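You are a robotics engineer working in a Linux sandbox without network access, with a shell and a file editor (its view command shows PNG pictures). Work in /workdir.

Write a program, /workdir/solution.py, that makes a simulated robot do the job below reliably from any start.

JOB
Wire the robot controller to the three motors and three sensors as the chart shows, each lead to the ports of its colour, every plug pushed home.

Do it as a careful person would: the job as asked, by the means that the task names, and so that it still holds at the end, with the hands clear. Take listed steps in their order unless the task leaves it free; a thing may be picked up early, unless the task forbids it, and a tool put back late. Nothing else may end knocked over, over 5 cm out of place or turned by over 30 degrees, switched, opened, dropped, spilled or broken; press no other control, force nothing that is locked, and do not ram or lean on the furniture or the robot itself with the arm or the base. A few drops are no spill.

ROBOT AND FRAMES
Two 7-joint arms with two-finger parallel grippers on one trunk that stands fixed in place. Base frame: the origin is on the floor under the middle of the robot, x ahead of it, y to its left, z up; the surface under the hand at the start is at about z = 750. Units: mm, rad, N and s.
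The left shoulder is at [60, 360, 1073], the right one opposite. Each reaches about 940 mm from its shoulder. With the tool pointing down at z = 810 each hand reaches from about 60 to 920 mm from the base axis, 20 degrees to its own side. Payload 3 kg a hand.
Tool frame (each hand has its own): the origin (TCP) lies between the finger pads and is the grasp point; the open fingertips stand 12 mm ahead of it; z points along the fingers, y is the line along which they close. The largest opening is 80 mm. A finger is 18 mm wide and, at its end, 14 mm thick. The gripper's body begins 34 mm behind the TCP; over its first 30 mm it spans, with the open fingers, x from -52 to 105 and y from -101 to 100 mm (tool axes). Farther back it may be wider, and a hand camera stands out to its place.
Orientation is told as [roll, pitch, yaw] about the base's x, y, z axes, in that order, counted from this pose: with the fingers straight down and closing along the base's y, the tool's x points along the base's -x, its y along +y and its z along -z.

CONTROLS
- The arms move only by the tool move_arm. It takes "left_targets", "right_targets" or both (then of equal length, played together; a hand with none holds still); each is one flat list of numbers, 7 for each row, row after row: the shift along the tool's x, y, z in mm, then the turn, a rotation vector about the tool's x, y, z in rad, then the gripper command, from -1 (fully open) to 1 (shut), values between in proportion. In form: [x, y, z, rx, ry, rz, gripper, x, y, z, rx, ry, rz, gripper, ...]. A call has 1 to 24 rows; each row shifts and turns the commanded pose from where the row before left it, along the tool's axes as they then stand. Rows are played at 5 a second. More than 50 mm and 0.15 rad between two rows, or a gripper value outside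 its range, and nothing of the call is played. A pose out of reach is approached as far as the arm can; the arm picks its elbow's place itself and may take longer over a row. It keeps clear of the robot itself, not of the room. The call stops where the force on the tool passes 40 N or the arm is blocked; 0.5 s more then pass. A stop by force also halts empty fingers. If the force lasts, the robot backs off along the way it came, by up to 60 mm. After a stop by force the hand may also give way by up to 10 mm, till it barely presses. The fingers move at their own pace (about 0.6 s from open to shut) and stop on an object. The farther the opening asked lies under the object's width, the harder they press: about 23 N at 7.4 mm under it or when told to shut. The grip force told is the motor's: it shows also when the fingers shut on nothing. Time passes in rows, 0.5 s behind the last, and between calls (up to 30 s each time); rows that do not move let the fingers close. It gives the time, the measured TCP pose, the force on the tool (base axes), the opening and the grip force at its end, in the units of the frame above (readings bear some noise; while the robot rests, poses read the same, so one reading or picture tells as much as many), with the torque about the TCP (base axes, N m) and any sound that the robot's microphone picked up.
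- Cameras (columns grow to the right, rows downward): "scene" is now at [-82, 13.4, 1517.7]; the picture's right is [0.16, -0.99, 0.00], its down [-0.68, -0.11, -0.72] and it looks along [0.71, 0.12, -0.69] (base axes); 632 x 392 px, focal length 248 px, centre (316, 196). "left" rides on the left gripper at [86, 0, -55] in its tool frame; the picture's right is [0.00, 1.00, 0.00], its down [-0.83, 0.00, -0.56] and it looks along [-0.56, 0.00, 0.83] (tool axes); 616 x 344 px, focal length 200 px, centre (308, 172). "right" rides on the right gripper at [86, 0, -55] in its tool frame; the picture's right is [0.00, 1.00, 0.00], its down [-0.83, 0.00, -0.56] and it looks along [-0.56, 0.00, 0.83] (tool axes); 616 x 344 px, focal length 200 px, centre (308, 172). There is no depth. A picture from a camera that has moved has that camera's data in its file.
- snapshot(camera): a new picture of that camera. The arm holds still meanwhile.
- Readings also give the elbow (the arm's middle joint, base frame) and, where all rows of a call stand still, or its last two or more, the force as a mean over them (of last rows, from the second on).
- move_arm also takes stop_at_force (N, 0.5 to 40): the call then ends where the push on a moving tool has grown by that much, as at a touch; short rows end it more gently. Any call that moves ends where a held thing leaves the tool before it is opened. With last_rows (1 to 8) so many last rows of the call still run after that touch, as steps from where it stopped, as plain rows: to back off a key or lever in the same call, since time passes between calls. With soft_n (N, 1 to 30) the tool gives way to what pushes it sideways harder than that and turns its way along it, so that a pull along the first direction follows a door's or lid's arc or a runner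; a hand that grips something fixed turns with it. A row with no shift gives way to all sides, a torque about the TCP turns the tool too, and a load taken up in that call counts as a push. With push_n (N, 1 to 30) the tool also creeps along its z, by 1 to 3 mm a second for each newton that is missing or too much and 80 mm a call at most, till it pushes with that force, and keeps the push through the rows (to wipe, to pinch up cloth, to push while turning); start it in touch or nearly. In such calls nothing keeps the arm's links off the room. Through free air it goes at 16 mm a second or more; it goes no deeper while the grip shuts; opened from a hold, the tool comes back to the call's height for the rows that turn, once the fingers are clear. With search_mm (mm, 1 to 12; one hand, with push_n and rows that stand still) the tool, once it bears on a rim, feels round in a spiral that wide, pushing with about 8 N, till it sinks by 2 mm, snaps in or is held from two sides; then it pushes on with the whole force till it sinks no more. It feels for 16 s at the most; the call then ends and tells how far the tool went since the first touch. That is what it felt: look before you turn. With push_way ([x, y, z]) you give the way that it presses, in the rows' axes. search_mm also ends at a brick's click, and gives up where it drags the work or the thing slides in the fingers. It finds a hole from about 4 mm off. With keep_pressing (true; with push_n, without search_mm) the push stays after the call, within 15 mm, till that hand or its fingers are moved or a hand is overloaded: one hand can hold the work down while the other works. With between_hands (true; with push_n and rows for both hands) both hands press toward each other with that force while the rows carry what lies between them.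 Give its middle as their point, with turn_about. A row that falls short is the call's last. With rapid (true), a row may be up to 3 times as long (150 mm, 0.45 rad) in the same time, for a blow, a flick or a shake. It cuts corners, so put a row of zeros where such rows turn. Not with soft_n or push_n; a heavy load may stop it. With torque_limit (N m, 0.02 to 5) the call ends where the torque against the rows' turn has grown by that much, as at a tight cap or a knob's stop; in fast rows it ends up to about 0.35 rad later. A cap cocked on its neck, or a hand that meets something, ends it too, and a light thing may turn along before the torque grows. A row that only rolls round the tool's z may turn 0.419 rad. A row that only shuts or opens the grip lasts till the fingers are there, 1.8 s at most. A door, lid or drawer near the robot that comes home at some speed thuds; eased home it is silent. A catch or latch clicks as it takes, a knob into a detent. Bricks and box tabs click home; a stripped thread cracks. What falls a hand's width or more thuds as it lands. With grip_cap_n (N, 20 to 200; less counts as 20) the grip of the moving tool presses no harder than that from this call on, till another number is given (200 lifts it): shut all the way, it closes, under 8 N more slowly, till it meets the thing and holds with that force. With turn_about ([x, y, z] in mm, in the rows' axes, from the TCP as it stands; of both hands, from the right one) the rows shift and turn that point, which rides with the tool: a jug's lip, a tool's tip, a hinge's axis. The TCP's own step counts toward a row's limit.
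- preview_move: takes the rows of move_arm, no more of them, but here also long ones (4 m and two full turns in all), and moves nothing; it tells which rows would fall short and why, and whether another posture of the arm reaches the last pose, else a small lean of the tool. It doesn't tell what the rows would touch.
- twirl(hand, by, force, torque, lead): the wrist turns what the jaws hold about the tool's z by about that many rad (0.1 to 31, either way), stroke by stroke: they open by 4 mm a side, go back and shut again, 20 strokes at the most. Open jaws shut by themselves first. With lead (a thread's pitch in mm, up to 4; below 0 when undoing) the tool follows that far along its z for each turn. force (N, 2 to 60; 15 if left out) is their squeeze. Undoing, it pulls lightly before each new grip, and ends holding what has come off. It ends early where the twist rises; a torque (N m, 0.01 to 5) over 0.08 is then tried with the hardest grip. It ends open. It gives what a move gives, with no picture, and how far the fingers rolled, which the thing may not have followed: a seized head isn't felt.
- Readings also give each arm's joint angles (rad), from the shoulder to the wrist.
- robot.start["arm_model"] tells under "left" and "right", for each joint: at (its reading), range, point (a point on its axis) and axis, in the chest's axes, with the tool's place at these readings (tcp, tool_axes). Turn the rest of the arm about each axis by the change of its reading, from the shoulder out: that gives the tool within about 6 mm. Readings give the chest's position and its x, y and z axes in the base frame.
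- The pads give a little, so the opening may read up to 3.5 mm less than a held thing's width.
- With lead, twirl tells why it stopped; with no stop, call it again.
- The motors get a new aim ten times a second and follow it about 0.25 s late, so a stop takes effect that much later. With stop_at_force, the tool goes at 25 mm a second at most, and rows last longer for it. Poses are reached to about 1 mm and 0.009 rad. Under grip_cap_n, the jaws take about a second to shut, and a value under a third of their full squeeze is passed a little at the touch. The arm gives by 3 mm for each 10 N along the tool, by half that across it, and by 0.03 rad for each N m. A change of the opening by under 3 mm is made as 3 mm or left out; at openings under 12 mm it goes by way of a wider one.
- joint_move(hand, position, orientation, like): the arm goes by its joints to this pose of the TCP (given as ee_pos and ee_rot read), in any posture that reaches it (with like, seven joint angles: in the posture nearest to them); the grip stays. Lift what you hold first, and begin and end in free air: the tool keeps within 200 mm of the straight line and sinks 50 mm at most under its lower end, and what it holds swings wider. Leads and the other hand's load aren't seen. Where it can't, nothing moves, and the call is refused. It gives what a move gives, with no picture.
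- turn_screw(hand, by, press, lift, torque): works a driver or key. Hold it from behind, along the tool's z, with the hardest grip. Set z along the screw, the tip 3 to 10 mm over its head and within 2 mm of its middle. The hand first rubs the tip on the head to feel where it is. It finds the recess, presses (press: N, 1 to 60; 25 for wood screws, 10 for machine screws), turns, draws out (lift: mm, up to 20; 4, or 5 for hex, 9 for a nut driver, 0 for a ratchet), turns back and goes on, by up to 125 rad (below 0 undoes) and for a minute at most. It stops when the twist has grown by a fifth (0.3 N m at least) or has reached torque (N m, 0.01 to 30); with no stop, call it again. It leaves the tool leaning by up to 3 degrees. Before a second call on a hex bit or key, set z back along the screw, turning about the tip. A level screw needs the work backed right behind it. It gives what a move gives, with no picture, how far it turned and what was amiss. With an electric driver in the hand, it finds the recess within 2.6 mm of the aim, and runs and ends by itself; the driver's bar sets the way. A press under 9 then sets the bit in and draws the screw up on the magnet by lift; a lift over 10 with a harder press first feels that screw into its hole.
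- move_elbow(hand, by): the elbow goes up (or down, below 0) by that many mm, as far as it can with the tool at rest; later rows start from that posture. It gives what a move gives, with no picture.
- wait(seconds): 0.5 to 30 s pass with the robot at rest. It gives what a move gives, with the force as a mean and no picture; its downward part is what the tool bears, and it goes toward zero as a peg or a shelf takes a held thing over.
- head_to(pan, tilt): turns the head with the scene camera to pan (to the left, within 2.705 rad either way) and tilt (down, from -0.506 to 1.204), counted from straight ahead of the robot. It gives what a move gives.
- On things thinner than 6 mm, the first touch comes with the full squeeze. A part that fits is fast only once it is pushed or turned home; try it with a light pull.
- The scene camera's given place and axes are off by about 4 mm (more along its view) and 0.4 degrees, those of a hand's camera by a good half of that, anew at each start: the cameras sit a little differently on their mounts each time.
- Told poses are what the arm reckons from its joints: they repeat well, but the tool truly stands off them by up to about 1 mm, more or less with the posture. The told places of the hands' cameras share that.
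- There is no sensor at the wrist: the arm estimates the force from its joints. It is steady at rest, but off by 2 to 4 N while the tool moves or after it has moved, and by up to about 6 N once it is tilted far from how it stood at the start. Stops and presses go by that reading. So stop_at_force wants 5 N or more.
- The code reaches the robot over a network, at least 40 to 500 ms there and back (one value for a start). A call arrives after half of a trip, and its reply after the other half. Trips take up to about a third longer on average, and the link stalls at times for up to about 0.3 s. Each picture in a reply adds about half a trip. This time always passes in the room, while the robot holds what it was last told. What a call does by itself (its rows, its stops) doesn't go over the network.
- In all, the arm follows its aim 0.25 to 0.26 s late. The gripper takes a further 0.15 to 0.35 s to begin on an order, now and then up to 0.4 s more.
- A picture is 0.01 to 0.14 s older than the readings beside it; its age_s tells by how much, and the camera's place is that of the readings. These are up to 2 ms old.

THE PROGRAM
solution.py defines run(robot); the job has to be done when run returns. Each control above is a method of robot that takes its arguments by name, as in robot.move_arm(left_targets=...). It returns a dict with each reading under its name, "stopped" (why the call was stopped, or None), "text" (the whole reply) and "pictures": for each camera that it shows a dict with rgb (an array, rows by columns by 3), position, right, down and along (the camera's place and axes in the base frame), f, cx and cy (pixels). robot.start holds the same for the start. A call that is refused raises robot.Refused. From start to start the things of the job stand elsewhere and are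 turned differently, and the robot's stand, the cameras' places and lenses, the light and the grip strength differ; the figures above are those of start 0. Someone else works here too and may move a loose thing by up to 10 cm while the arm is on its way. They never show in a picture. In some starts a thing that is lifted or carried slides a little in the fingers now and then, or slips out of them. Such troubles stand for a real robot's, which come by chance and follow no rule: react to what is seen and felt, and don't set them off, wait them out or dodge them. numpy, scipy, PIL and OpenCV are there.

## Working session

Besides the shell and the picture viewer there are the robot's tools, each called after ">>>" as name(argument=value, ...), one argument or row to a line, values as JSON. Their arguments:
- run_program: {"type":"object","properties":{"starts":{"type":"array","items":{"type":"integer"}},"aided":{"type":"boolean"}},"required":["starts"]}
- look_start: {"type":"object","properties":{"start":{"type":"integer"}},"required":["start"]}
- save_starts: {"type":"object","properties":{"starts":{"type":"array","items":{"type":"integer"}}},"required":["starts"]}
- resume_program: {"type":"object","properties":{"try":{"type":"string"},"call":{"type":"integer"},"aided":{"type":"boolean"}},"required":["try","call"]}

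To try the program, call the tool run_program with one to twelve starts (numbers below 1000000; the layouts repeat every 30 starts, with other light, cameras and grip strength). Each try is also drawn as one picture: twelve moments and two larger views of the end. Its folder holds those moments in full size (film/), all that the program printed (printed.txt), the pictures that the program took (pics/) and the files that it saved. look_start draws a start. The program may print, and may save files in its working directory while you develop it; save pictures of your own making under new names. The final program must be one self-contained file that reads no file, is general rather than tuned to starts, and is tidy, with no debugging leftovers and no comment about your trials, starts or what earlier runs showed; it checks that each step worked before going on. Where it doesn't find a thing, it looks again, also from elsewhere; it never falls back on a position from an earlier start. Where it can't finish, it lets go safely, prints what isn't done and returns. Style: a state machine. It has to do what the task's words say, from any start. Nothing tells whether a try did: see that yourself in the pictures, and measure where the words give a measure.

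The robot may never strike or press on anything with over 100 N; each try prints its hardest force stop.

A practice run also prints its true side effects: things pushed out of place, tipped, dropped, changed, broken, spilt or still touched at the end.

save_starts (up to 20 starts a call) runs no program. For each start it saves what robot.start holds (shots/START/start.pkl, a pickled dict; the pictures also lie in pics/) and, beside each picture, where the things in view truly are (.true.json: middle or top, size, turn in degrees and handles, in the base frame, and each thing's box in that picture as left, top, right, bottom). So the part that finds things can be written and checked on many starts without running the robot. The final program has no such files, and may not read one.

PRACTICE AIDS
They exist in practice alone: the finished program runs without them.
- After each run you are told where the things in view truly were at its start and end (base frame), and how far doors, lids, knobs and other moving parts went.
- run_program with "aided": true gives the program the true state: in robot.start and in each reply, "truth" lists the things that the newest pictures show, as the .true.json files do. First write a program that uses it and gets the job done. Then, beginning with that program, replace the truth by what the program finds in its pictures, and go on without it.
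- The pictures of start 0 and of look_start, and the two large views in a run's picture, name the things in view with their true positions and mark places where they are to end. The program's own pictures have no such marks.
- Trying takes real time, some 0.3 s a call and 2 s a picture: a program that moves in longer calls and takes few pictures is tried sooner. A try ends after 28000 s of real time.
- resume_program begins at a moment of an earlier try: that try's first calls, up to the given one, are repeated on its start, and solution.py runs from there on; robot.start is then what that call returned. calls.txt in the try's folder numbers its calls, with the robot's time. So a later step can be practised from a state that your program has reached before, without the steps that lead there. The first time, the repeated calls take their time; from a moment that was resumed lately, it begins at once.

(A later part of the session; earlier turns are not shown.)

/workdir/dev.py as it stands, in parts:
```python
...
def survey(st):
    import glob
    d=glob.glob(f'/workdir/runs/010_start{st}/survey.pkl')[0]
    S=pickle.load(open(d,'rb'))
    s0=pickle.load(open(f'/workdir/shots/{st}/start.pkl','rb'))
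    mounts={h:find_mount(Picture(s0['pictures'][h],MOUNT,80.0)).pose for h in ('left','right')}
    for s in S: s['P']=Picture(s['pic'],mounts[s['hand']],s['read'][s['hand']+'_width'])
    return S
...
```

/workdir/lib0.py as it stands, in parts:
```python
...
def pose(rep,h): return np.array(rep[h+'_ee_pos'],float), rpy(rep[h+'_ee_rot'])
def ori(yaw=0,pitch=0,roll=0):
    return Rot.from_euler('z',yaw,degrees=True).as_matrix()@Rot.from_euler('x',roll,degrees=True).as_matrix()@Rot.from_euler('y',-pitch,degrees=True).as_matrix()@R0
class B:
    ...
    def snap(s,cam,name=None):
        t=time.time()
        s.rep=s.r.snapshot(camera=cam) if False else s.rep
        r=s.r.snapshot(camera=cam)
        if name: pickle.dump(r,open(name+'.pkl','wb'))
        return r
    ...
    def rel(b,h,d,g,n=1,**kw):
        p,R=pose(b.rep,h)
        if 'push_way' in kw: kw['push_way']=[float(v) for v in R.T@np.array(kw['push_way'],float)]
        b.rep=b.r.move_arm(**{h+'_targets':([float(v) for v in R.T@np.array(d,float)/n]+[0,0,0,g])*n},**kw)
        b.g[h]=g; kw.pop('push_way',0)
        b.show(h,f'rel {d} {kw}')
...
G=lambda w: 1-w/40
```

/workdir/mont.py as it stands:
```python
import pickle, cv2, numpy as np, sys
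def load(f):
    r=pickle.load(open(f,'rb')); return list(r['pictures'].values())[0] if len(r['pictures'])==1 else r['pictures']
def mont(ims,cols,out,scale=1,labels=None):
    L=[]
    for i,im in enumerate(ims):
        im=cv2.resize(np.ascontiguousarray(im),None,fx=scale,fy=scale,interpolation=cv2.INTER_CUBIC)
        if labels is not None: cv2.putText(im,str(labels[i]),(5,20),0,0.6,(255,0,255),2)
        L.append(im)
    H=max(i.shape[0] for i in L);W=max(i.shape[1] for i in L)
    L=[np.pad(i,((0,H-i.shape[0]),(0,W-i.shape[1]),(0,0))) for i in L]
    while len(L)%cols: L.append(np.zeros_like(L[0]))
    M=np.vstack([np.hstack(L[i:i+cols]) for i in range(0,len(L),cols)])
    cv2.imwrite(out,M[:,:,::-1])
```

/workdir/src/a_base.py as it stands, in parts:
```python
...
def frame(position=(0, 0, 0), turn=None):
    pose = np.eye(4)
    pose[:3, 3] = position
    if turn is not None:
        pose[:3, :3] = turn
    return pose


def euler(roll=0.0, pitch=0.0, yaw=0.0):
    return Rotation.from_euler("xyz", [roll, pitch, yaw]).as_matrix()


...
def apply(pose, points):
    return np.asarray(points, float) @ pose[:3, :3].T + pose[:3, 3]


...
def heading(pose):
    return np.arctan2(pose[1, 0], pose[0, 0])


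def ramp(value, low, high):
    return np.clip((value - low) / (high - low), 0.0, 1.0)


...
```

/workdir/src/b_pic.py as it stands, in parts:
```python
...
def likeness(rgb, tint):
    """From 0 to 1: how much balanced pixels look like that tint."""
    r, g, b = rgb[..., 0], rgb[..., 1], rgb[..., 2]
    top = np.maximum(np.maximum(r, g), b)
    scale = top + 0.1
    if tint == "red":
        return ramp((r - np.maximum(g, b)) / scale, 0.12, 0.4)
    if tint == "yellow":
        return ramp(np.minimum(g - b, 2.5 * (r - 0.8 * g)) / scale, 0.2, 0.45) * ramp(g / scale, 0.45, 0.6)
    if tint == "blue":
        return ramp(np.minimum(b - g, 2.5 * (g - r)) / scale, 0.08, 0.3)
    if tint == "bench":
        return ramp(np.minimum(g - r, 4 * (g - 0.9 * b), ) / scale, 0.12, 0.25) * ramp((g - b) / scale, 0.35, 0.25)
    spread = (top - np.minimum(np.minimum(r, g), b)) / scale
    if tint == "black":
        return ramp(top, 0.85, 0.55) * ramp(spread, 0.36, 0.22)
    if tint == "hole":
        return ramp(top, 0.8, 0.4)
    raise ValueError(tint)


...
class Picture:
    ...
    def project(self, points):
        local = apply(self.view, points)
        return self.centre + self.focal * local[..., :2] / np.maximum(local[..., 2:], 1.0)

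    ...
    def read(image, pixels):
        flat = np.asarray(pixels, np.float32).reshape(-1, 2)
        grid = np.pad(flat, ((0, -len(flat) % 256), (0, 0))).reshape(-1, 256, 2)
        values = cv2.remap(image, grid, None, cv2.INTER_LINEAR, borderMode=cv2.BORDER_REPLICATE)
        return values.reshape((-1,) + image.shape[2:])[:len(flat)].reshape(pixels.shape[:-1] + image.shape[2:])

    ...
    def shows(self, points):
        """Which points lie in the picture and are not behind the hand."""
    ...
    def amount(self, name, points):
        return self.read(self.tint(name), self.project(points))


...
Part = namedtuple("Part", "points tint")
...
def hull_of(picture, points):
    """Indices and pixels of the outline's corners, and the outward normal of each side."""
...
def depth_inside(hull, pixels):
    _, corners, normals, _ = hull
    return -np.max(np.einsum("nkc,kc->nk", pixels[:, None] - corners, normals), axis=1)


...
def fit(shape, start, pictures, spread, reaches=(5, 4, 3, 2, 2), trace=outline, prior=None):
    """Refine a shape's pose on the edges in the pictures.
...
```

View /workdir/v/a.png

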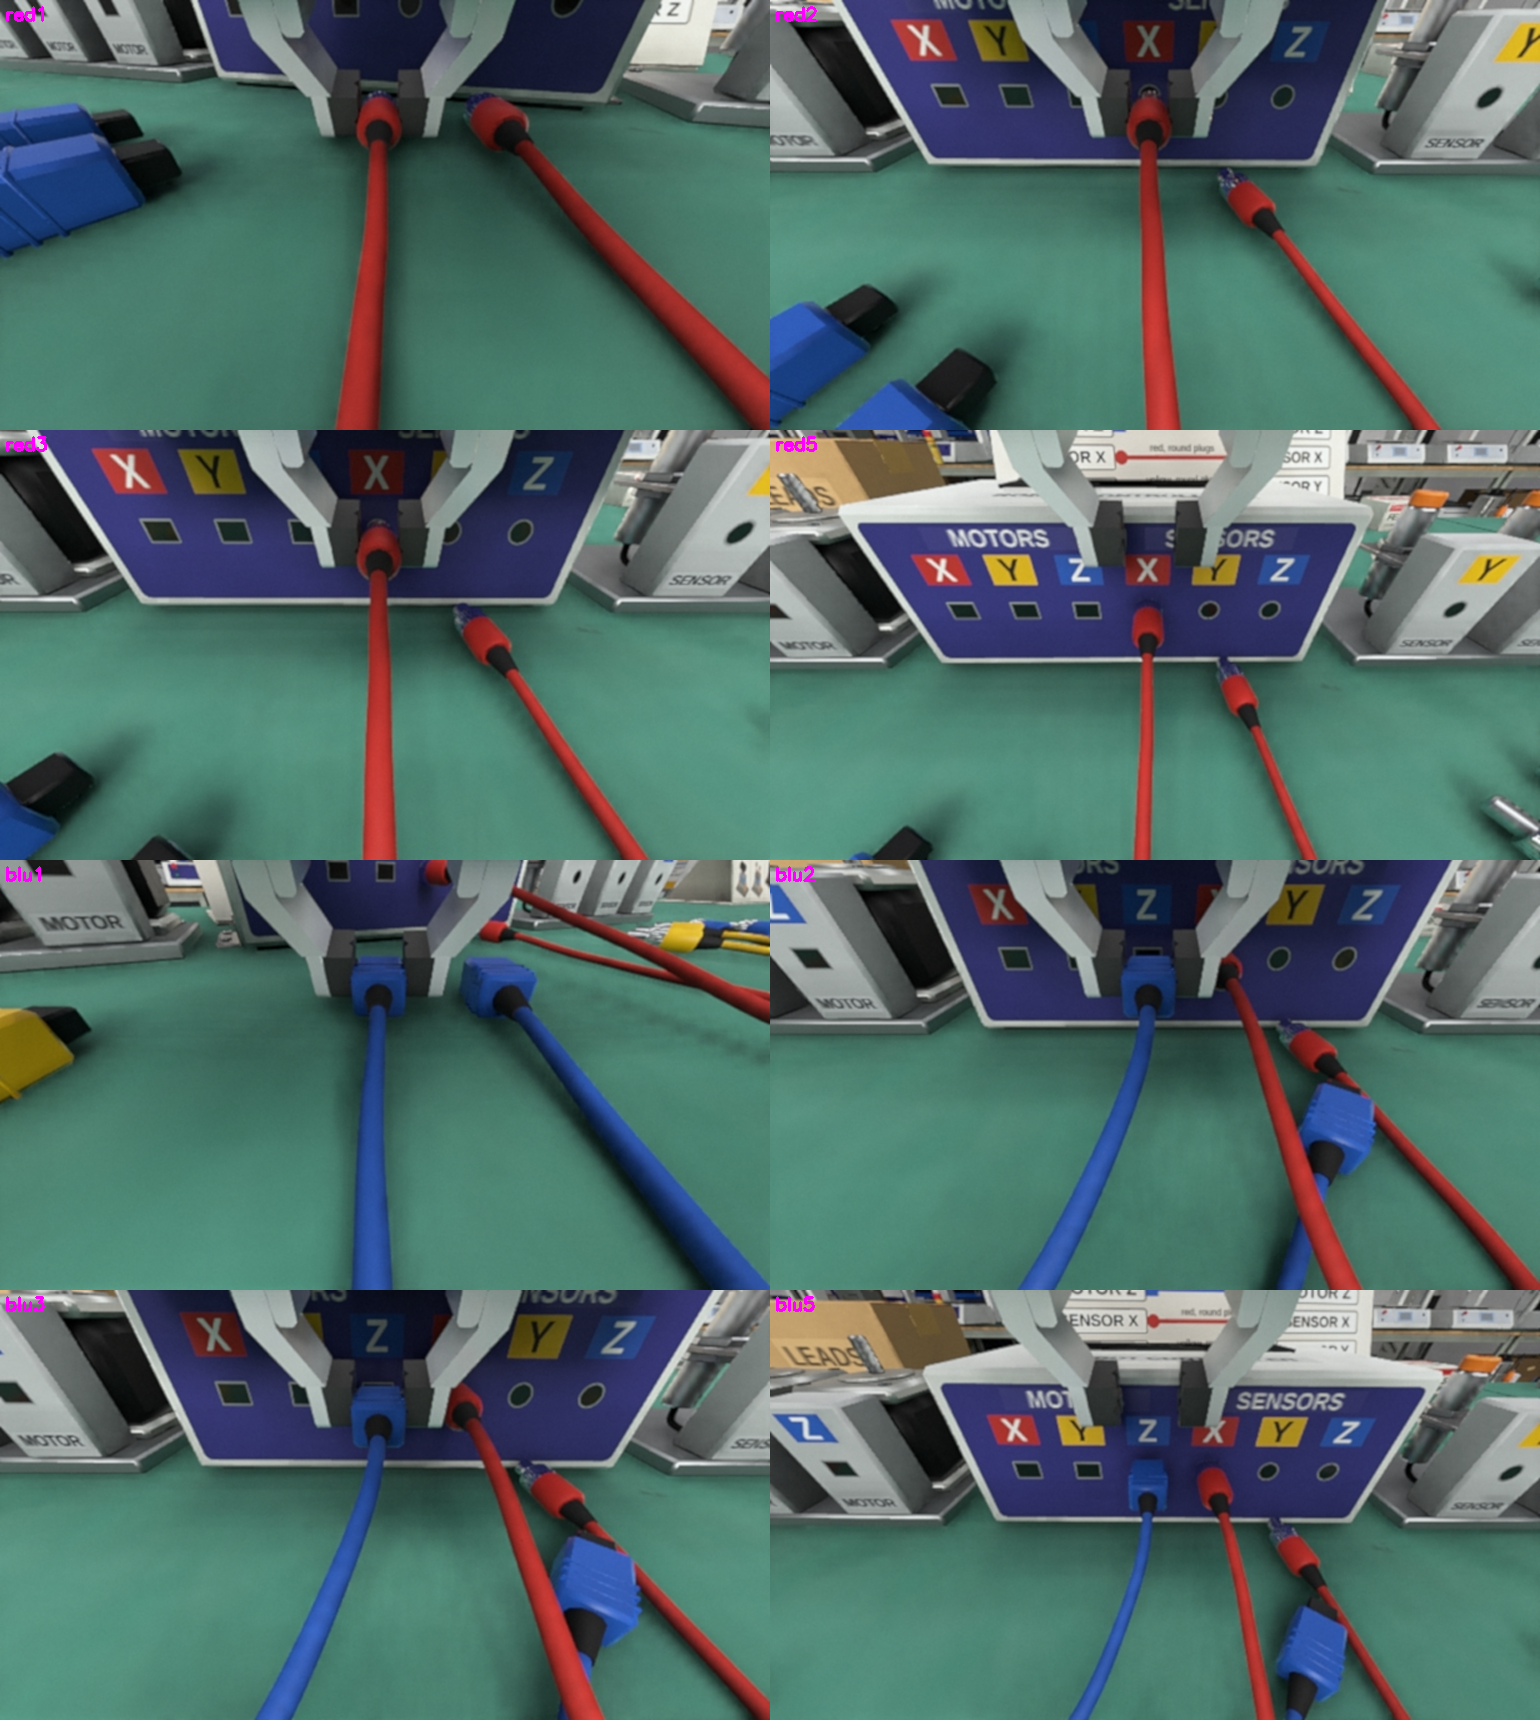

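```bash
cd /workdir && sed -n '/^G=/,$p' runs/008_start0/solution.py; cat runs/008_start0/printed.txt | cut -c1-220 | head -40; cat shots/0/pics/000_scene.true.json | python -c "
import json,sys
d=json.load(sys.stdin)
for t in (d['things'] if isinstance(d,dict) else d): print(t['name'],t['centre'],t.get('yaw'))"
```

```text
G=lambda w: 1-w/40
def run(robot):
    b=B(robot); h='left'; PT=18
    b.go('right',[550,-350,1000],ori(0,0))
    for name,c,yaw,port,w in [('red sensor',(731,85),17,(88.4,795.4),15),('blue motor',(680,180),-25,(122.4,795.4),18)]:
        a=np.array([np.cos(np.radians(yaw)),np.sin(np.radians(yaw)),0])
        c=np.array([*c,0])-a*1
        b.go(h,c+[0,0,860],ori(yaw,PT),g=G(w+12))
        b.go(h,c+[0,0,775],ori(yaw,PT))
        b.go(h,c+[0,0,766],ori(yaw,PT)); b.tr(h,name,name[:3]+'0')
        b.rel(h,[0,0,0],1,1); b.tr(h,name,name[:3]+'1')
        p,R=pose(b.rep,h); dz=p[2]-757.5
        b.go(h,c+[0,0,805],ori(yaw,PT))
        b.go(h,[752,port[0],port[1]+dz],ori(0,PT)); b.tr(h,name,name[:3]+'2')
        b.go(h,[764,port[0],port[1]+dz],ori(0,PT)); b.tr(h,name,name[:3]+'3')
        for i in range(11):
            b.rel(h,[2,0,0],1,2)
            if b.rep[h+'_contact_force'][0]<-28: break
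        b.tr(h,name,name[:3]+'4')
        for i in range(6):
            b.rel(h,[-2,0,0],1,2)
            if b.rep[h+'_contact_force'][0]>3: break
        b.tr(h,name)
        b.rel(h,[0,0,0],G(w+4),1)
        b.rel(h,[-10,0,40],G(w+4),2); b.tr(h,name,name[:3]+'5')
go right [ 550 -350 1000] err [-0.5  0.5  0.1] [ 0.002 -0.002  0.   ] F [-1.0, 0.2, -0.8] w 80.0 None t 1.8 [] 0.4
go left [730.   84.7 860. ] err [-0.74  0.39 -0.4 ] [ 0.0024 -0.0012 -0.0031] F [2.1, -0.4, 1.6] w 27.0 None t 4.5 [] 0.6
go left [730.   84.7 775. ] err [ 0.46 -0.61  1.1 ] [-0.0009  0.003   0.0073] F [2.1, -1.3, 2.1] w 27.0 None t 5.7 [] 0.3
go left [730.   84.7 766. ] err [ 0.06  0.29 -0.6 ] [ 0.0008 -0.0059 -0.002 ] F [2.1, -0.4, 1.0] w 27.0 None t 6.6 [] 0.4
   truth [([731.0, 85.0, 757.0], 17.0, 90), ([744.0, 43.0, 757.0], 17.0, 90)]
rel [0, 0, 0] {} [729.9, 85.1, 765.2] [-0.001, -0.32, 0.295] F [2.5, -0.3, 0.8] 14.1 22.9 8.3 ['left_mean force: [2.35, -0.3, 0.82]', 'right_mean force: [-1.66, -0.15, 1.1]']
   truth [([731.0, 84.0, 757.0], 17.0, 90), ([744.0, 43.0, 757.0], 17.0, 90)]
go left [730.   84.7 805. ] err [-0.14 -0.61  0.3 ] [-0.0012  0.004  -0.0017] F [1.7, -2.1, 1.6] w 14.1 None t 9.7 [] 0.6
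go left [752.   88.4 803.1] err [ 0.   0.2 -0.1] [ 0.     -0.0038  0.007 ] F [1.0, 0.8, 1.9] w 14.1 None t 11.1 [] 0.9
   truth [([753.0, 88.0, 795.0], 1.0, 90), ([757.0, 42.0, 757.0], 13.0, 90)]
go left [764.   88.4 803.1] err [-0.2 -0.1  0.1] [-0.0009  0.0042 -0.0023] F [-0.1, -2.0, 2.0] w 14.1 None t 12.3 [] 0.7
   truth [([765.0, 87.0, 795.0], 0.0, 89), ([763.0, 40.0, 757.0], 9.0, 90)]
rel [2, 0, 0] {} [766.4, 88.5, 803.1] [-0.001, -0.309, -0.002] F [-0.1, -1.8, 1.6] 14.1 23.2 13.9 []
rel [2, 0, 0] {} [768.2, 88.7, 803.1] [-0.001, -0.309, -0.002] F [1.9, -1.9, 0.1] 14.1 23.2 15.0 []
rel [2, 0, 0] {} [770.2, 89.3, 803.1] [0.0, -0.309, 0.0] F [-0.1, 0.5, 1.2] 14.1 23.3 16.1 []
rel [2, 0, 0] {} [771.3, 89.2, 802.8] [0.0, -0.307, 0.0] F [-2.2, 1.0, 2.8] 14.1 23.5 17.2 []
rel [2, 0, 0] {} [772.8, 89.4, 802.9] [0.0, -0.307, 0.0] F [-2.5, 0.0, 3.1] 14.1 22.6 18.4 []
rel [2, 0, 0] {} [774.1, 89.3, 802.8] [0.002, -0.305, 0.002] F [-6.8, 1.7, 4.0] 14.1 23.4 19.5 []
rel [2, 0, 0] {} [775.3, 89.2, 803.0] [0.003, -0.304, 0.002] F [-12.0, 3.6, 4.7] 14.1 23.8 20.6 []
rel [2, 0, 0] {} [778.7, 89.2, 803.0] [0.002, -0.306, 0.0] F [-7.3, 3.0, 3.5] 14.1 22.7 21.8 ['heard: snap']
rel [2, 0, 0] {} [779.2, 89.3, 803.2] [0.003, -0.306, 0.0] F [-13.2, 4.0, 4.0] 14.1 23.2 22.9 []
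rel [2, 0, 0] {} [779.3, 89.3, 803.1] [0.004, -0.302, -0.002] F [-19.6, 4.8, 5.3] 14.1 23.4 24.1 []
rel [2, 0, 0] {} [779.6, 89.3, 802.9] [0.005, -0.297, -0.002] F [-23.8, 5.2, 4.8] 14.1 23.1 25.2 []
   truth [([781.0, 89.0, 795.0], 0.0, 90), ([769.0, 38.0, 757.0], 5.0, 90)]
rel [-2, 0, 0] {} [779.6, 89.4, 802.8] [0.003, -0.298, -0.002] F [-18.3, 4.4, 4.0] 14.1 23.9 26.7 []
rel [-2, 0, 0] {} [779.6, 89.4, 802.8] [0.003, -0.3, -0.002] F [-11.9, 3.6, 2.6] 14.1 23.0 27.8 []
rel [-2, 0, 0] {} [779.5, 89.4, 802.7] [0.002, -0.306, -0.002] F [-0.1, 0.2, -0.5] 14.1 23.3 28.9 []
rel [-2, 0, 0] {} [779.4, 89.5, 802.7] [0.0, -0.307, 0.0] F [4.6, 0.1, -1.3] 14.1 22.8 30.1 []
   truth [([780.0, 89.0, 795.0], 0.0, 91), ([769.0, 38.0, 757.0], 5.0, 90)]
rel [0, 0, 0] {} [779.0, 88.3, 803.0] [0.0, -0.307, -0.009] F [1.7, 0.4, 0.7] 19.0 0.0 32.0 ['left_mean force: [2.42, 0.24, 0.11]', 'right_mean force: [-2.2, 0.27, 0.51]']
rel [-10, 0, 40] {} [768.3, 88.6, 843.0] [0.0, -0.309, -0.009] F [2.7, -0.4, 0.3] 19.0 0.1 33.3 []
   truth [([780.0, 89.0, 795.0], 0.0, 90), ([769.0, 38.0, 757.0], 5.0, 90)]
go left [679.1 180.4 860. ] err [ 1.01 -0.72  0.  ] [ 0.0018 -0.0007 -0.    ] F [2.3, -0.3, -0.9] w 30.0 None t 35.7 [] 0.4
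go left [679.1 180.4 775. ] err [ 0.01 -0.02 -0.4 ] [0.0026 0.0012 0.0009] F [2.8, 0.7, 0.5] w 30.0 None t 37.0 [] 0.3
go left [679.1 180.4 766. ] err [-0.49  0.68  0.5 ] [-0.0055 -0.0006 -0.0002] F [2.7, -0.1, 0.5] w 30.0 None t 37.9 [] 0.2
   truth [([680.0, 180.0, 757.0], -25.0, 90), ([661.0, 140.0, 757.0], -25.0, 90)]
rel [0, 0, 0] {} [678.9, 179.9, 766.6] [-0.005, -0.317, -0.435] F [3.0, 0.2, 0.9] 17.5 23.0 39.6 ['left_mean force: [2.92, 0.05, 0.78]', 'right_mean force: [0.1, 0.4, -0.85]']
   truth [([680.0, 179.0, 758.0], -25.0, 90), ([661.0, 140.0, 757.0], -25.0, 90)]
go left [679.1 180.4 805. ] err [0.01 0.78 0.2 ] [ 0.0018 -0.0007  0.002 ] F [2.4, 0.3, 2.3] w 17.5 None t 41.1 [] 0.7
go left [752.  122.4 804.5] err [-0.6 -0.1  0.2] [0.0019 0.0022 0.0006] F [1.5, -0.8, 1.4] w 17.5 None t 42.6 [] 1.2
red motor lead [607.0, 486.0, 753.0] None
red motor plug [732.0, 463.0, 757.0] -111.0
red motor plug [717.0, 422.0, 757.0] -111.0
yellow motor lead [563.0, 355.0, 753.0] None
yellow motor plug [685.0, 322.0, 757.0] -115.0
yellow motor plug [667.0, 282.0, 757.0] -115.0
blue motor lead [557.0, 213.0, 753.0] None
blue motor plug [680.0, 180.0, 757.0] -115.0
blue motor plug [661.0, 140.0, 757.0] -115.0
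red sensor lead [618.0, 26.0, 753.0] None
red sensor plug [731.0, 85.0, 757.0] -73.0
red sensor plug [744.0, 43.0, 757.0] -73.0
yellow sensor lead [577.0, -117.0, 756.0] None
yellow sensor plug [688.0, -56.0, 758.0] -66.0
yellow sensor plug [701.0, -93.0, 758.0] -70.0
blue sensor lead [579.0, -112.0, 754.0] None
```

```bash
cd /workdir && cat > /tmp/body.py <<'E'
def things(r): return r['truth']['things'] if isinstance(r['truth'],dict) else r['truth']
def look(b,h,name,tag):
    r=b.snap(h)
    L=[(t['centre'],t['yaw']+90,t['tilt']) for t in things(r) if t['name'].startswith(name+' plug')]
    print(tag,L,[t['corners'] for t in things(r) if t['name']==name+' lead'])
    return L
def quiet(f,*a,**k):
    import io,contextlib
    with contextlib.redirect_stdout(io.StringIO()): return f(*a,**k)
def run(robot):
    b=B(robot); h='left'; PT=18; name='red motor'; w=18
    go=lambda *a,**k: quiet(b.go,h,*a,**k); rel=lambda *a,**k: quiet(b.rel,h,*a,**k)
    quiet(b.go,'right',[550,-350,1000],ori(0,0))
    def grasp(c,yaw,back=1):
        a=np.array([np.cos(np.radians(yaw)),np.sin(np.radians(yaw)),0])
        c=np.array([c[0],c[1],0])-a*back
        go(c+[0,0,860],ori(yaw,PT),g=G(w+12)); go(c+[0,0,775],ori(yaw,PT)); go(c+[0,0,766],ori(yaw,PT)); rel([0,0,0],1,1)
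        print('w',b.rep[h+'_width']); return c
    c=grasp((732,463),-21)
    dz=pose(b.rep,h)[0][2]-757.5
    go(c+[0,0,805],ori(-21,PT))
    go([752,442.5,795.4+dz],ori(0,PT)); look(b,h,name,'pre')
    go([764,442.5,795.4+dz],ori(0,PT))
    for i in range(11):
        rel([2,0,0],1,2)
        if 'snap' in b.rep['text']: print('snap'); break
    rel([-3,0,0],1,2)
    rel([0,0,0],G(w+4),1); rel([-10,0,60],G(w+4),2)
    def second(tag):
        go([680,380,920],ori(0,-10),g=-1)
        L=look(b,h,name,tag)
        return min(L,key=lambda t:t[0][2])
    c,yaw,_=second('after first')
    for tgt,ty in [((680,400),0),((700,300),0),((660,250),-45),((620,200),-80),((740,200),0)]:
        p=grasp(c,yaw,max(1,c[0]-752))
        go(p+[0,0,775],ori(yaw,PT)); go([*tgt,775],ori(ty,PT)); go([*tgt,766],ori(ty,PT)); print('F',b.rep[h+'_contact_force'])
        rel([0,0,0],G(40),1); rel([0,0,60],G(40),2)
        c,yaw,_=second(f'put at {tgt} {ty}')
E
cat lib0.py /tmp/body.py > solution.py
```

```text
(no output)
```

>>> run_program(
  starts=[0],
  aided=true,
)

```text
start 0: the program ran to its end; ended at 111 s after 80 calls; force stops 10, the hardest at 43 N; side effects: none; picture: runs/011_start0/film.png
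truly, at the start (base frame, mm): red motor lead middle [607.0, 486.0, 753.0]; red motor plug middle [732.0, 463.0, 757.0], turned -111.0 degrees; red motor plug middle [717.0, 422.0, 757.0], turned -111.0 degrees; yellow motor lead middle [563.0, 355.0, 753.0]; yellow motor plug middle [685.0, 322.0, 757.0], turned -115.0 degrees; yellow motor plug middle [667.0, 282.0, 757.0], turned -115.0 degrees; blue motor lead middle [557.0, 213.0, 753.0]; blue motor plug middle [680.0, 180.0, 757.0], turned -115.0 degrees; blue motor plug middle [661.0, 140.0, 757.0], turned -115.0 degrees; red sensor lead middle [618.0, 26.0, 753.0]; red sensor plug middle [731.0, 85.0, 757.0], turned -73.0 degrees; red sensor plug middle [744.0, 43.0, 757.0], turned -73.0 degrees; yellow sensor lead middle [577.0, -117.0, 756.0]; yellow sensor plug middle [688.0, -56.0, 758.0], turned -66.0 degrees; yellow sensor plug middle [701.0, -93.0, 758.0], turned -70.0 degrees; blue sensor lead middle [579.0, -112.0, 754.0]
truly, at the end (base frame, mm): red motor lead middle [600.0, 356.0, 753.0]; red motor plug middle [668.0, 248.0, 757.0], turned -155.0 degrees; red motor plug middle [638.0, 237.0, 757.0], turned -154.0 degrees; yellow motor lead middle [549.0, 340.0, 753.0]; yellow motor plug middle [617.0, 232.0, 757.0], turned -156.0 degrees; yellow motor plug middle [577.0, 218.0, 758.0], turned -166.0 degrees; blue motor lead middle [543.0, 201.0, 753.0]; blue motor plug middle [654.0, 162.0, 757.0], turned -113.0 degrees; blue motor plug middle [660.0, 139.0, 757.0], turned -115.0 degrees; red sensor lead middle [618.0, 26.0, 753.0]; red sensor plug middle [731.0, 85.0, 757.0], turned -73.0 degrees; red sensor plug middle [744.0, 43.0, 757.0], turned -73.0 degrees; yellow sensor lead middle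 [577.0, -117.0, 756.0]; yellow sensor plug middle [688.0, -56.0, 758.0], turned -66.0 degrees; yellow sensor plug middle [701.0, -93.0, 758.0], turned -70.0 degrees; blue sensor lead middle [579.0, -112.0, 754.0]
w 17.5
pre [([754.0, 442.0, 796.0], 0.0, 90), ([719.0, 420.0, 757.0], -12.0, 90)] [[[696.0, 425.0, 758.0], [730.0, 442.0, 796.0], [562.0, 533.0, 755.0], [548.0, 499.0, 752.0]]]
after first [([768.0, 436.0, 757.0], -23.0, 90), ([742.0, 398.0, 757.0], -19.0, 90)] [[[720.0, 406.0, 757.0], [746.0, 445.0, 757.0], [570.0, 520.0, 752.0], [556.0, 491.0, 752.0]]]
w 17.3
F [-7.9, 4.1, 20.3]
put at (680, 400) 0 [([707.0, 393.0, 757.0], -34.0, 90), ([699.0, 376.0, 757.0], -31.0, 90)] [[[679.0, 388.0, 757.0], [688.0, 406.0, 757.0], [530.0, 511.0, 752.0], [516.0, 487.0, 752.0]]]
w 0.0
F [0.8, 7.0, 21.9]
put at (700, 300) 0 [([714.0, 388.0, 757.0], -37.0, 90), ([694.0, 353.0, 757.0], -31.0, 90)] [[[673.0, 366.0, 757.0], [695.0, 403.0, 757.0], [531.0, 499.0, 752.0], [518.0, 469.0, 752.0]]]
w 17.5
F [2.6, 0.6, 3.7]
put at (660, 250) -45 [([662.0, 247.0, 757.0], -62.0, 90), ([632.0, 250.0, 757.0], -57.0, 90)] [[[619.0, 270.0, 757.0], [650.0, 268.0, 757.0], [579.0, 445.0, 752.0], [548.0, 438.0, 752.0]]]
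w 0.0
F [4.0, -2.1, 9.8]
put at (620, 200) -80 [([667.0, 250.0, 757.0], -63.0, 90), ([635.0, 237.0, 757.0], -66.0, 90)] [[[625.0, 259.0, 757.0], [656.0, 271.0, 757.0], [575.0, 443.0, 752.0], [547.0, 427.0, 752.0]]]
w 0.0
F [2.7, 1.3, -0.1]
put at (740, 200) 0 [([668.0, 248.0, 757.0], -65.0, 90), ([638.0, 237.0, 757.0], -64.0, 90)] [[[627.0, 259.0, 757.0], [658.0, 270.0, 757.0], [576.0, 442.0, 752.0], [548.0, 427.0, 752.0]]]
```

```bash
cd /workdir && cut -c1-250 runs/011_start0/calls.txt | head -42; python - <<'E'
import glob,cv2
from mont import mont
F=sorted(glob.glob('/workdir/runs/011_start0/pics/*left.png'))
print(F)
mont([cv2.imread(f)[::-1,::-1,::-1] for f in F[1:5]],2,'/workdir/v/a.png',1.25)
E
```

```text
1 1.9 s move_arm
2 5.3 s move_arm
3 6.6 s move_arm
4 8.3 s move_arm
5 9.6 s move_arm
6 10.7 s move_arm
7 12.0 s move_arm
8 12.3 s snapshot
9 13.3 s move_arm
10 14.5 s move_arm
11 15.6 s move_arm
12 16.7 s move_arm
13 17.9 s move_arm
14 19.0 s move_arm
15 20.1 s move_arm
16 21.3 s move_arm
17 22.4 s move_arm
18 23.8 s move_arm
19 24.9 s move_arm
20 26.1 s move_arm
21 27.2 s move_arm
22 28.8 s move_arm
23 30.1 s move_arm
24 32.1 s move_arm
25 32.4 s snapshot
26 35.1 s move_arm
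27 37.0 s move_arm
28 37.9 s move_arm
29 39.3 s move_arm
30 40.2 s move_arm
31 41.9 s move_arm
32 42.9 s move_arm
33 45.3 s move_arm
34 46.5 s move_arm
35 48.0 s move_arm
36 48.2 s snapshot
37 50.5 s move_arm
38 52.0 s move_arm
39 52.9 s move_arm
40 54.1 s move_arm
41 55.4 s move_arm
42 56.7 s move_arm
['/workdir/runs/011_start0/pics/000_left.png', '/workdir/runs/011_start0/pics/010_left.png', '/workdir/runs/011_start0/pics/030_left.png', '/workdir/runs/011_start0/pics/044_left.png', '/workdir/runs/011_start0/pics/058_left.png', '/workdir/runs/011_start0/pics/071_left.png', '/workdir/runs/011_start0/pics/085_left.png', '/workdir/runs/011_start0/pics/098_left.png']
```

View /workdir/v/a.png

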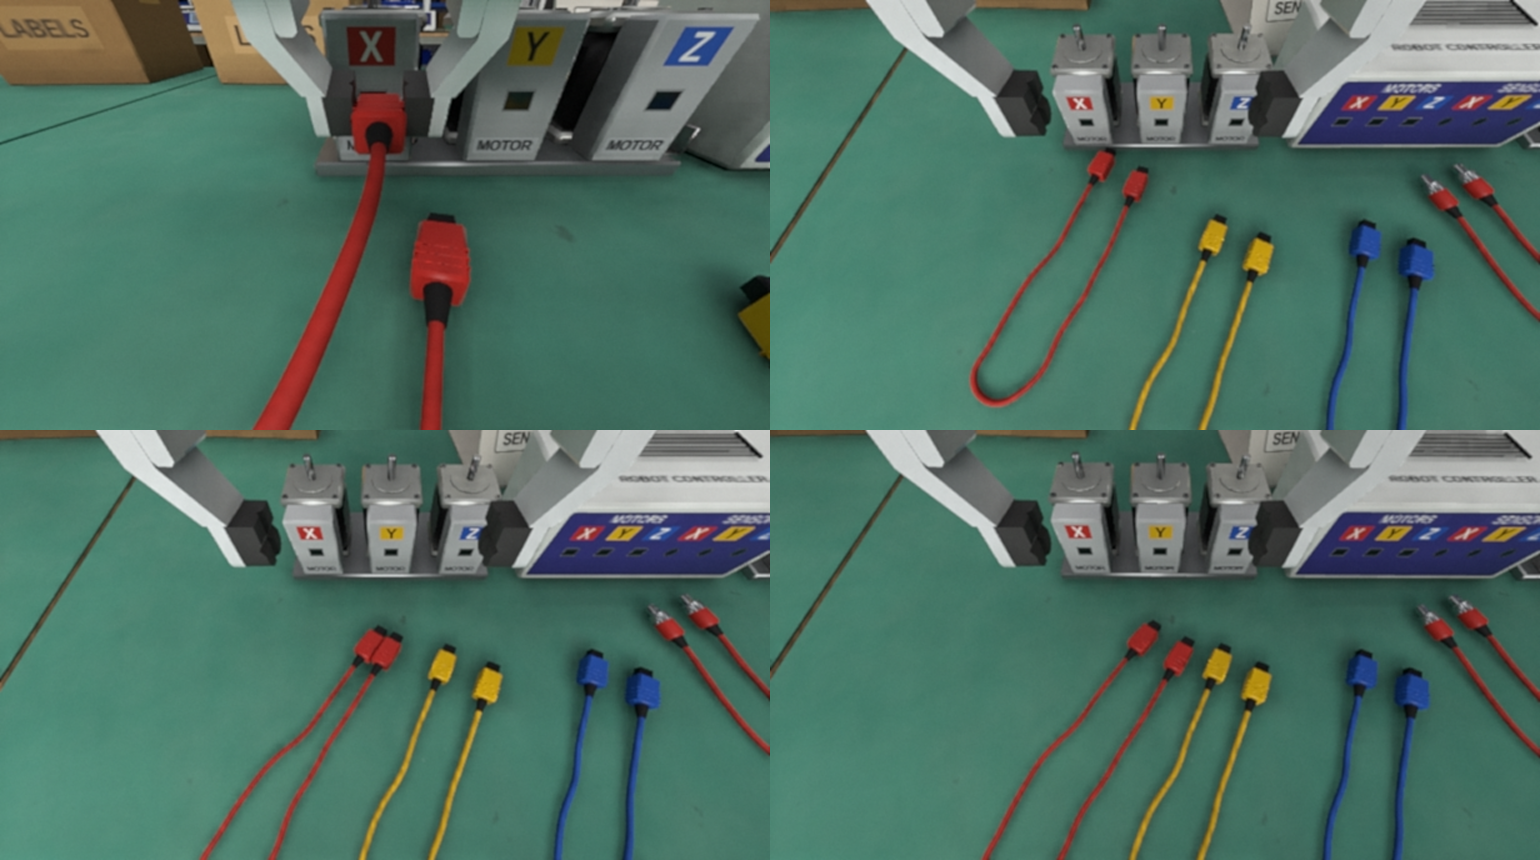

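```bash
cd /workdir && python - <<'E'
s=open('src/b_pic.py').read()
s=s.replace('''    if tint == "bench":
        return ramp(np.minimum(g - r, 4 * (g - 0.9 * b), ) / scale, 0.12, 0.25) * ramp((g - b) / scale, 0.35, 0.25)
''','''    if tint == "bench":
        return ramp(np.minimum(g - r, 4 * (g - 0.9 * b)) / scale, 0.12, 0.25) * ramp((g - b) / scale, 0.35, 0.25)
    if tint == "metal":
        return 1 - np.max([likeness(rgb, other) for other in COLOURS + ("bench",)], axis=0)
''')
open('src/b_pic.py','w').write(s)
E
cat > src/c_plug.py <<'E'


# ---------------------------------------------------------------- plugs

KINDS = ("motor", "sensor")
PLUG_Z = BENCH_Z + 7.5
NOSE = 25.5
WIDTH = {"motor": 18.0, "sensor": 15.0}
BODY = {"motor": (-12.5, 15.5), "sensor": (-13.0, 6.5)}
Plug = namedtuple("Plug", "kind colour pose score")


def turned(*sections):
    """Points of a round part, from (place along the axis, radius) pairs."""
    angles = np.linspace(0, 2 * np.pi, 20, endpoint=False)
    return np.array([[x, radius * np.cos(a), radius * np.sin(a)] for x, radius in sections for a in angles])


def chamfered(xs, wide, high, chamfer):
    y, z = wide / 2, high / 2
    return np.vstack([box(xs, (-y, y), (chamfer - z, z - chamfer)), box(xs, (chamfer - y, y - chamfer), (-z, z))])


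def plug_shape(kind, colour):
    if kind == "motor":
        return [Part(turned((-24.5, 3), (-12.5, 4.7)), "black"), Part(chamfered(BODY[kind], 18, 15, 2), colour),
                Part(chamfered((15.5, NOSE), 12, 8, 0.5), "black")]
    return [Part(turned((-25.5, 3), (-13.0, 4.7)), "black"), Part(turned((-13, 6), (-11.5, 7.5), (6.5, 7.5)), colour),
            Part(turned((6.5, 7.3), (16, 7.3)), "metal"), Part(turned((16, 4.5), (NOSE, 4.5)), "metal")]


def rough_score(picture, kind, colour, poses):
    """How well lying plugs at these poses agree with the picture, judged on a few points."""
    def mean(tint, points):
        return picture.amount(tint, points @ poses[:, :3, :3].transpose(0, 2, 1) + poses[:, None, :3, 3]).mean(axis=1)

    back, front = BODY[kind]
    side = WIDTH[kind] / 2
    body = mean(colour, box(np.linspace(back + 2, front - 2, 5), (3 - side, 0, side - 3), [3]))
    beside = mean(colour, box(np.linspace(back, front, 4), (-side - 4, side + 4), [0]))
    boot = mean("black", box((-21, -18, -15.5), [0], [1]))
    cable = mean(colour, box((-28, -32, -36), [0], [0]))
    ahead = box((front + 5, front + 8), (-3, 0, 3), [3])
    nose = mean("black" if kind == "motor" else "metal", ahead) - mean(colour, ahead)
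    return 3 * body - beside + boot + cable + 0.7 * nose


def fill(picture, shape, pose):
    """The share of the parts' visible area that has their tint; None when little of the body shows."""
    hulls = [hull_of(picture, apply(pose, part.points)) for part in shape]
    shares = []
    for part, hull in zip(shape, hulls):
        low, high = part.points.min(axis=0), part.points.max(axis=0)
        points = apply(pose, box(*(np.linspace(a, b, 7)[1:-1] for a, b in zip(low, high))))
        pixels = picture.project(points)
        keep = picture.shows(points) & (depth_inside(hull, pixels) > 0.7)
        if part.tint in COLOURS and keep.mean() < 0.4:
            return None
        for other in hulls:
            if other is not hull:
                keep &= depth_inside(other, pixels) < 0
        if keep.sum() >= 6:
            covered = sum(picture.amount(c, points[keep]) for c in COLOURS if c != shape[1].tint)
            found = np.minimum(picture.amount(part.tint, points[keep]) + 0.6 * covered, 1).mean()
            shares += [found] * (3 if part.tint in COLOURS else 1)
    return float(np.mean(shares)) if shares else None


def fit_plug(kind, colour, start, pictures, spread, reaches=(4, 3, 2, 2)):
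    shape = plug_shape(kind, colour)
    pose, support = fit(shape, start, pictures, spread, reaches)
    fills = [share for share in (fill(picture, shape, pose) for picture in pictures) if share is not None]
    return Plug(kind, colour, pose, support * np.mean(fills) if fills else 0.0)


def thick_spots(picture, colour, window):
    """Places at plug height where the colour is too broad for a cable."""
    (near, far), (right, left) = window
    grid = np.stack(np.meshgrid(np.arange(near, far, 2.0), np.arange(right, left, 2.0), [PLUG_Z], indexing="ij"), -1)[:, :, 0]
    away = np.linalg.norm(grid - picture.place, axis=-1)
    seen = picture.shows(grid) & (away < 3.2 * (picture.place[2] - PLUG_Z))
    broad = cv2.GaussianBlur(picture.amount(colour, grid) * seen, None, 2.2)
    peaks = (broad > 0.7) & (broad >= cv2.dilate(broad, np.ones((7, 7), np.uint8)))
    return grid[peaks]


def find_plugs(picture, window, colours=COLOURS):
    """The plugs that lie on the bench within the window (x range, y range)."""
    turns = np.array([frame(turn=euler(yaw=yaw)) for yaw in np.linspace(0, 2 * np.pi, 30, endpoint=False)])
    offsets = box((-6, -3, 0, 3, 6), (-6, -3, 0, 3, 6), [0])
    found = []
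    for colour in colours:
        for spot in thick_spots(picture, colour, window):
            poses = np.repeat(turns, len(offsets), axis=0)
            poses[:, :3, 3] = spot + np.tile(offsets, (len(turns), 1))
            for kind in KINDS:
                scores = rough_score(picture, kind, colour, poses)
                if scores.max() > 3.4:
                    found.append(fit_plug(kind, colour, poses[scores.argmax()], [picture], [4, 4, 1.5, 0.1, 0.05, 0.2]))
    plugs = []
    for plug in sorted(found, key=lambda plug: -plug.score):
        if plug.score > 0.2 and all(np.linalg.norm(plug.pose[:3, 3] - other.pose[:3, 3]) > 13 for other in plugs):
            plugs.append(plug)
    return plugs
E
cat > /tmp/t1.py <<'E'
from dev import *
import time
def things(t): return t['things'] if isinstance(t,dict) else t
for st in (1,2,12,23,25):
    S=survey(st)
    T={}
    for s in S:
        for t in things(s['truth']):
            if t['name'].endswith('plug'): T[(t['name'],tuple(t['centre']))]=t
    for s in S:
        if s['tag']!='top': continue
        t0=time.time(); P=find_plugs(s['P'],((420,[0,850][1]),(-650,650)))
        out=[]
        for p in P:
            t=min(T.values(),key=lambda t:np.linalg.norm(t['centre']-p.pose[:3,3]))
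            e=p.pose[:3,3]-t['centre']
            if np.linalg.norm(e)<8 and t['name']==f'{p.colour} {p.kind} plug':
                out.append(f"{p.score:.2f}[{e[0]:.1f},{e[1]:.1f},{e[2]:.1f},{(np.degrees(heading(p.pose))-t['yaw']-90+180)%360-180:.0f}]")
            else: out.append(f"??{p.colour[0]}{p.kind[0]}{p.score:.2f}@{p.pose[0,3]:.0f},{p.pose[1,3]:.0f}")
        print(st,s['hand'],f'{time.time()-t0:.1f}s',' '.join(out))
E
python /tmp/t1.py
```

```text
1 left 0.6s 0.69[-1.5,0.3,0.4,0] 0.67[-2.1,-0.7,0.3,-1] 0.66[-1.8,0.2,0.4,-0] 0.65[-1.5,-0.2,0.2,-1] 0.58[-1.8,-0.3,0.3,0] 0.57[-1.5,0.1,0.2,-2] 0.54[-1.7,-0.4,0.8,0] 0.53[-2.0,0.5,1.3,4] 0.37[-1.4,-0.8,-0.2,-0]
1 left 0.8s 0.73[-1.7,0.2,0.4,-0] 0.72[-1.6,-0.1,0.9,-1] 0.72[-1.6,0.5,0.9,1] 0.69[-2.0,-0.3,0.8,1] 0.67[-2.2,-0.9,0.4,1] 0.65[-2.4,-1.2,0.3,-1] 0.60[-1.8,0.6,0.2,1] ??bs0.58@729,-199 0.56[-2.3,0.1,0.4,-1] 0.54[-1.9,-1.0,0.3,-2] 0.50[-1.7,-0.0,0.4,2] ??bs0.49@739,-241
1 right 0.5s ??bs0.68@739,-241 ??bs0.62@729,-198 0.56[-1.3,1.1,0.1,2] 0.55[-1.1,-0.3,1.2,-0] 0.55[-1.0,1.3,0.1,1] ??rm0.27@717,75
1 right 0.7s 0.83[-1.5,-0.2,1.3,-0] 0.83[-1.2,1.1,0.8,0] 0.74[-1.4,0.3,1.0,-0] ??bs0.74@739,-241 0.72[-0.8,1.0,1.0,-0] ??bs0.65@729,-198 0.63[-1.6,0.3,0.3,0] 0.63[-1.9,0.9,0.5,-1] 0.56[-1.4,0.2,0.4,0] 0.50[-2.3,0.3,0.2,0]
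2 left 0.6s 0.88[-1.7,-2.2,-1.9,3] 0.79[-2.2,0.3,0.7,1] 0.79[-2.6,-0.4,0.3,-0] 0.78[-1.5,-0.4,-1.0,0] 0.65[-2.6,-0.3,0.1,-1] 0.62[-2.9,0.3,0.2,-1] 0.56[-2.5,1.3,0.4,-0] 0.31[-2.5,-1.6,-0.8,11]
2 left 0.8s 0.83[-1.9,-1.3,0.1,0] 0.83[-1.4,-2.1,-1.8,2] 0.80[-2.1,-0.8,0.2,-1] 0.79[-1.2,-1.3,-0.6,1] 0.74[-1.7,-2.0,0.7,-1] 0.74[-1.9,-1.5,0.5,0] 0.71[-2.1,-1.8,-0.6,1] 0.63[-2.8,-1.7,-0.6,1] 0.61[-1.2,-0.8,0.5,0] 0.58[-2.0,-2.8,0.4,3] 0.56[-3.4,-0.8,0.4,1] ??bs0.53@687,-256
2 right 0.5s 0.59[-0.9,-0.7,0.3,4] ??bs0.58@689,-255 0.57[-0.0,0.2,0.7,-1] 0.56[-0.4,0.3,0.5,0] 0.51[-0.2,-0.5,-0.7,-3] 0.49[0.5,-0.6,-0.3,-0] 0.36[3.6,2.1,-2.1,-6]
2 right 0.6s 0.67[0.5,-2.4,1.4,-1] 0.64[-0.4,-1.6,0.5,0] 0.61[0.1,-1.5,1.1,-1] 0.61[-0.8,-0.2,-0.7,2] ??bs0.61@688,-256 0.60[-0.9,-0.7,-0.5,2] 0.57[0.3,-0.8,0.2,2] 0.52[0.4,0.3,0.4,1] 0.49[-0.4,-0.4,0.5,0] 0.49[0.5,-0.4,-1.8,0]
12 left 0.5s 0.74[-1.0,-0.6,-0.8,177] 0.74[-0.9,0.6,0.2,1] 0.73[-1.7,0.3,0.3,1] 0.66[-0.2,-0.1,-0.6,-179] 0.55[-1.2,-0.1,-0.1,-4] 0.42[-1.0,1.8,0.8,-1]
12 left 0.7s 0.79[-2.3,-0.7,-0.5,-180] 0.78[-1.7,-0.6,0.8,1] 0.78[-2.1,-0.4,0.7,1] 0.76[-1.8,-1.3,-0.9,-179] 0.62[-2.0,-1.1,0.2,5] 0.55[-1.0,-1.4,0.1,0] 0.55[-2.0,0.2,0.1,-1] 0.53[-2.2,-0.3,0.2,1] 0.52[-1.9,-1.1,0.1,1] ??ym0.23@620,-253
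12 right 0.7s 0.78[-1.8,0.0,1.5,-0] 0.77[-2.2,-0.1,1.3,1] ??bs0.68@651,-309 0.67[-2.1,0.8,0.2,0] 0.65[-1.2,0.5,0.2,0] 0.63[-2.2,0.5,0.4,1] ??bs0.61@661,-352 0.61[-1.7,0.9,0.3,0]
12 right 0.9s 0.78[-2.0,1.9,-0.2,-178] 0.77[-1.6,1.5,0.4,-1] 0.75[-1.9,0.8,0.1,-0] 0.72[-1.0,0.5,0.4,1] 0.70[-1.6,1.2,-0.8,-178] 0.65[-1.8,0.5,0.2,0] 0.65[-1.3,1.0,0.1,1] ??bs0.63@661,-351 0.60[-1.6,0.5,0.3,1] ??bs0.53@652,-308
23 left 0.6s 0.88[-1.2,2.2,0.9,-0] 0.77[-0.5,1.8,1.0,0] 0.76[-1.0,1.0,0.5,-1] 0.74[-1.6,1.8,0.6,-2] 0.72[-1.4,1.3,0.3,-0] 0.72[-1.5,1.2,0.1,-1] 0.56[-1.3,2.9,1.0,1] 0.55[-0.9,3.7,1.0,2]
23 left 0.7s 0.84[-1.0,0.9,0.2,-1] 0.83[-1.4,2.2,0.6,-0] 0.82[-1.3,2.1,0.6,-0] 0.78[-1.2,0.6,0.2,-1] 0.71[-0.8,0.8,0.1,-1] 0.69[-0.3,1.0,0.1,-0] 0.69[-1.0,1.3,0.0,-1] 0.68[-1.0,1.6,0.1,-2] 0.68[-0.7,1.1,0.2,-0] 0.60[-0.7,1.7,0.5,-2]
23 right 0.5s ??bs0.63@607,-320 0.62[-2.2,3.8,0.2,4] 0.60[-2.0,2.7,0.7,-0] 0.60[-1.4,2.6,0.3,1] ??bs0.59@586,-281 0.59[-2.4,2.6,0.7,1] 0.41[-1.0,5.4,-0.2,4]
23 right 0.6s 0.60[-1.7,5.0,0.1,-0] 0.55[-2.8,1.6,0.4,1] ??bs0.55@608,-320 0.54[-3.1,2.2,0.3,1] ??bs0.54@587,-281 0.53[-1.9,1.7,0.2,0] 0.52[-3.3,1.6,0.4,2] 0.50[-1.3,1.2,0.3,-0] 0.47[-1.1,1.5,0.5,-1] 0.42[-0.3,3.5,-0.1,3] 0.41[-1.1,3.0,0.2,2]
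25 left 0.3s 0.62[-2.2,-1.0,0.2,-2] 0.62[-1.7,-1.6,0.0,-2]
25 left 0.6s 0.79[-1.5,-0.1,0.2,-1] 0.79[-1.5,0.2,1.0,0] 0.77[-1.0,-0.3,0.2,-1] 0.71[-1.5,0.0,0.8,1] 0.66[-1.9,-1.8,0.2,1] 0.59[-1.9,-2.0,0.1,1] 0.57[-2.9,-0.5,0.9,4] ??rs0.22@499,151
25 right 0.7s 0.71[-0.4,-0.7,0.4,1] 0.69[-0.4,-1.1,0.6,1] 0.67[-1.3,-1.1,0.3,1] ??bs0.63@639,-433 0.62[-0.8,-1.5,0.3,-1] ??bs0.59@645,-476 0.54[-1.4,-0.4,0.2,1] 0.51[-1.7,-0.7,-0.0,-0] ??rm0.31@823,-260 ??rm0.29@822,-369
25 right 0.8s 0.76[-0.3,-0.3,0.6,1] 0.75[0.1,-0.6,0.3,-0] 0.74[-0.5,-0.6,0.5,-1] 0.68[-0.7,-1.1,0.2,0] 0.65[-1.4,-1.1,0.2,1] 0.64[-1.2,-1.2,0.3,-1] 0.63[-0.3,-0.3,0.2,0] 0.61[-1.4,-0.8,0.1,1] 0.60[-0.5,-2.0,1.3,2] ??bs0.55@639,-433 ??bs0.36@646,-476
```

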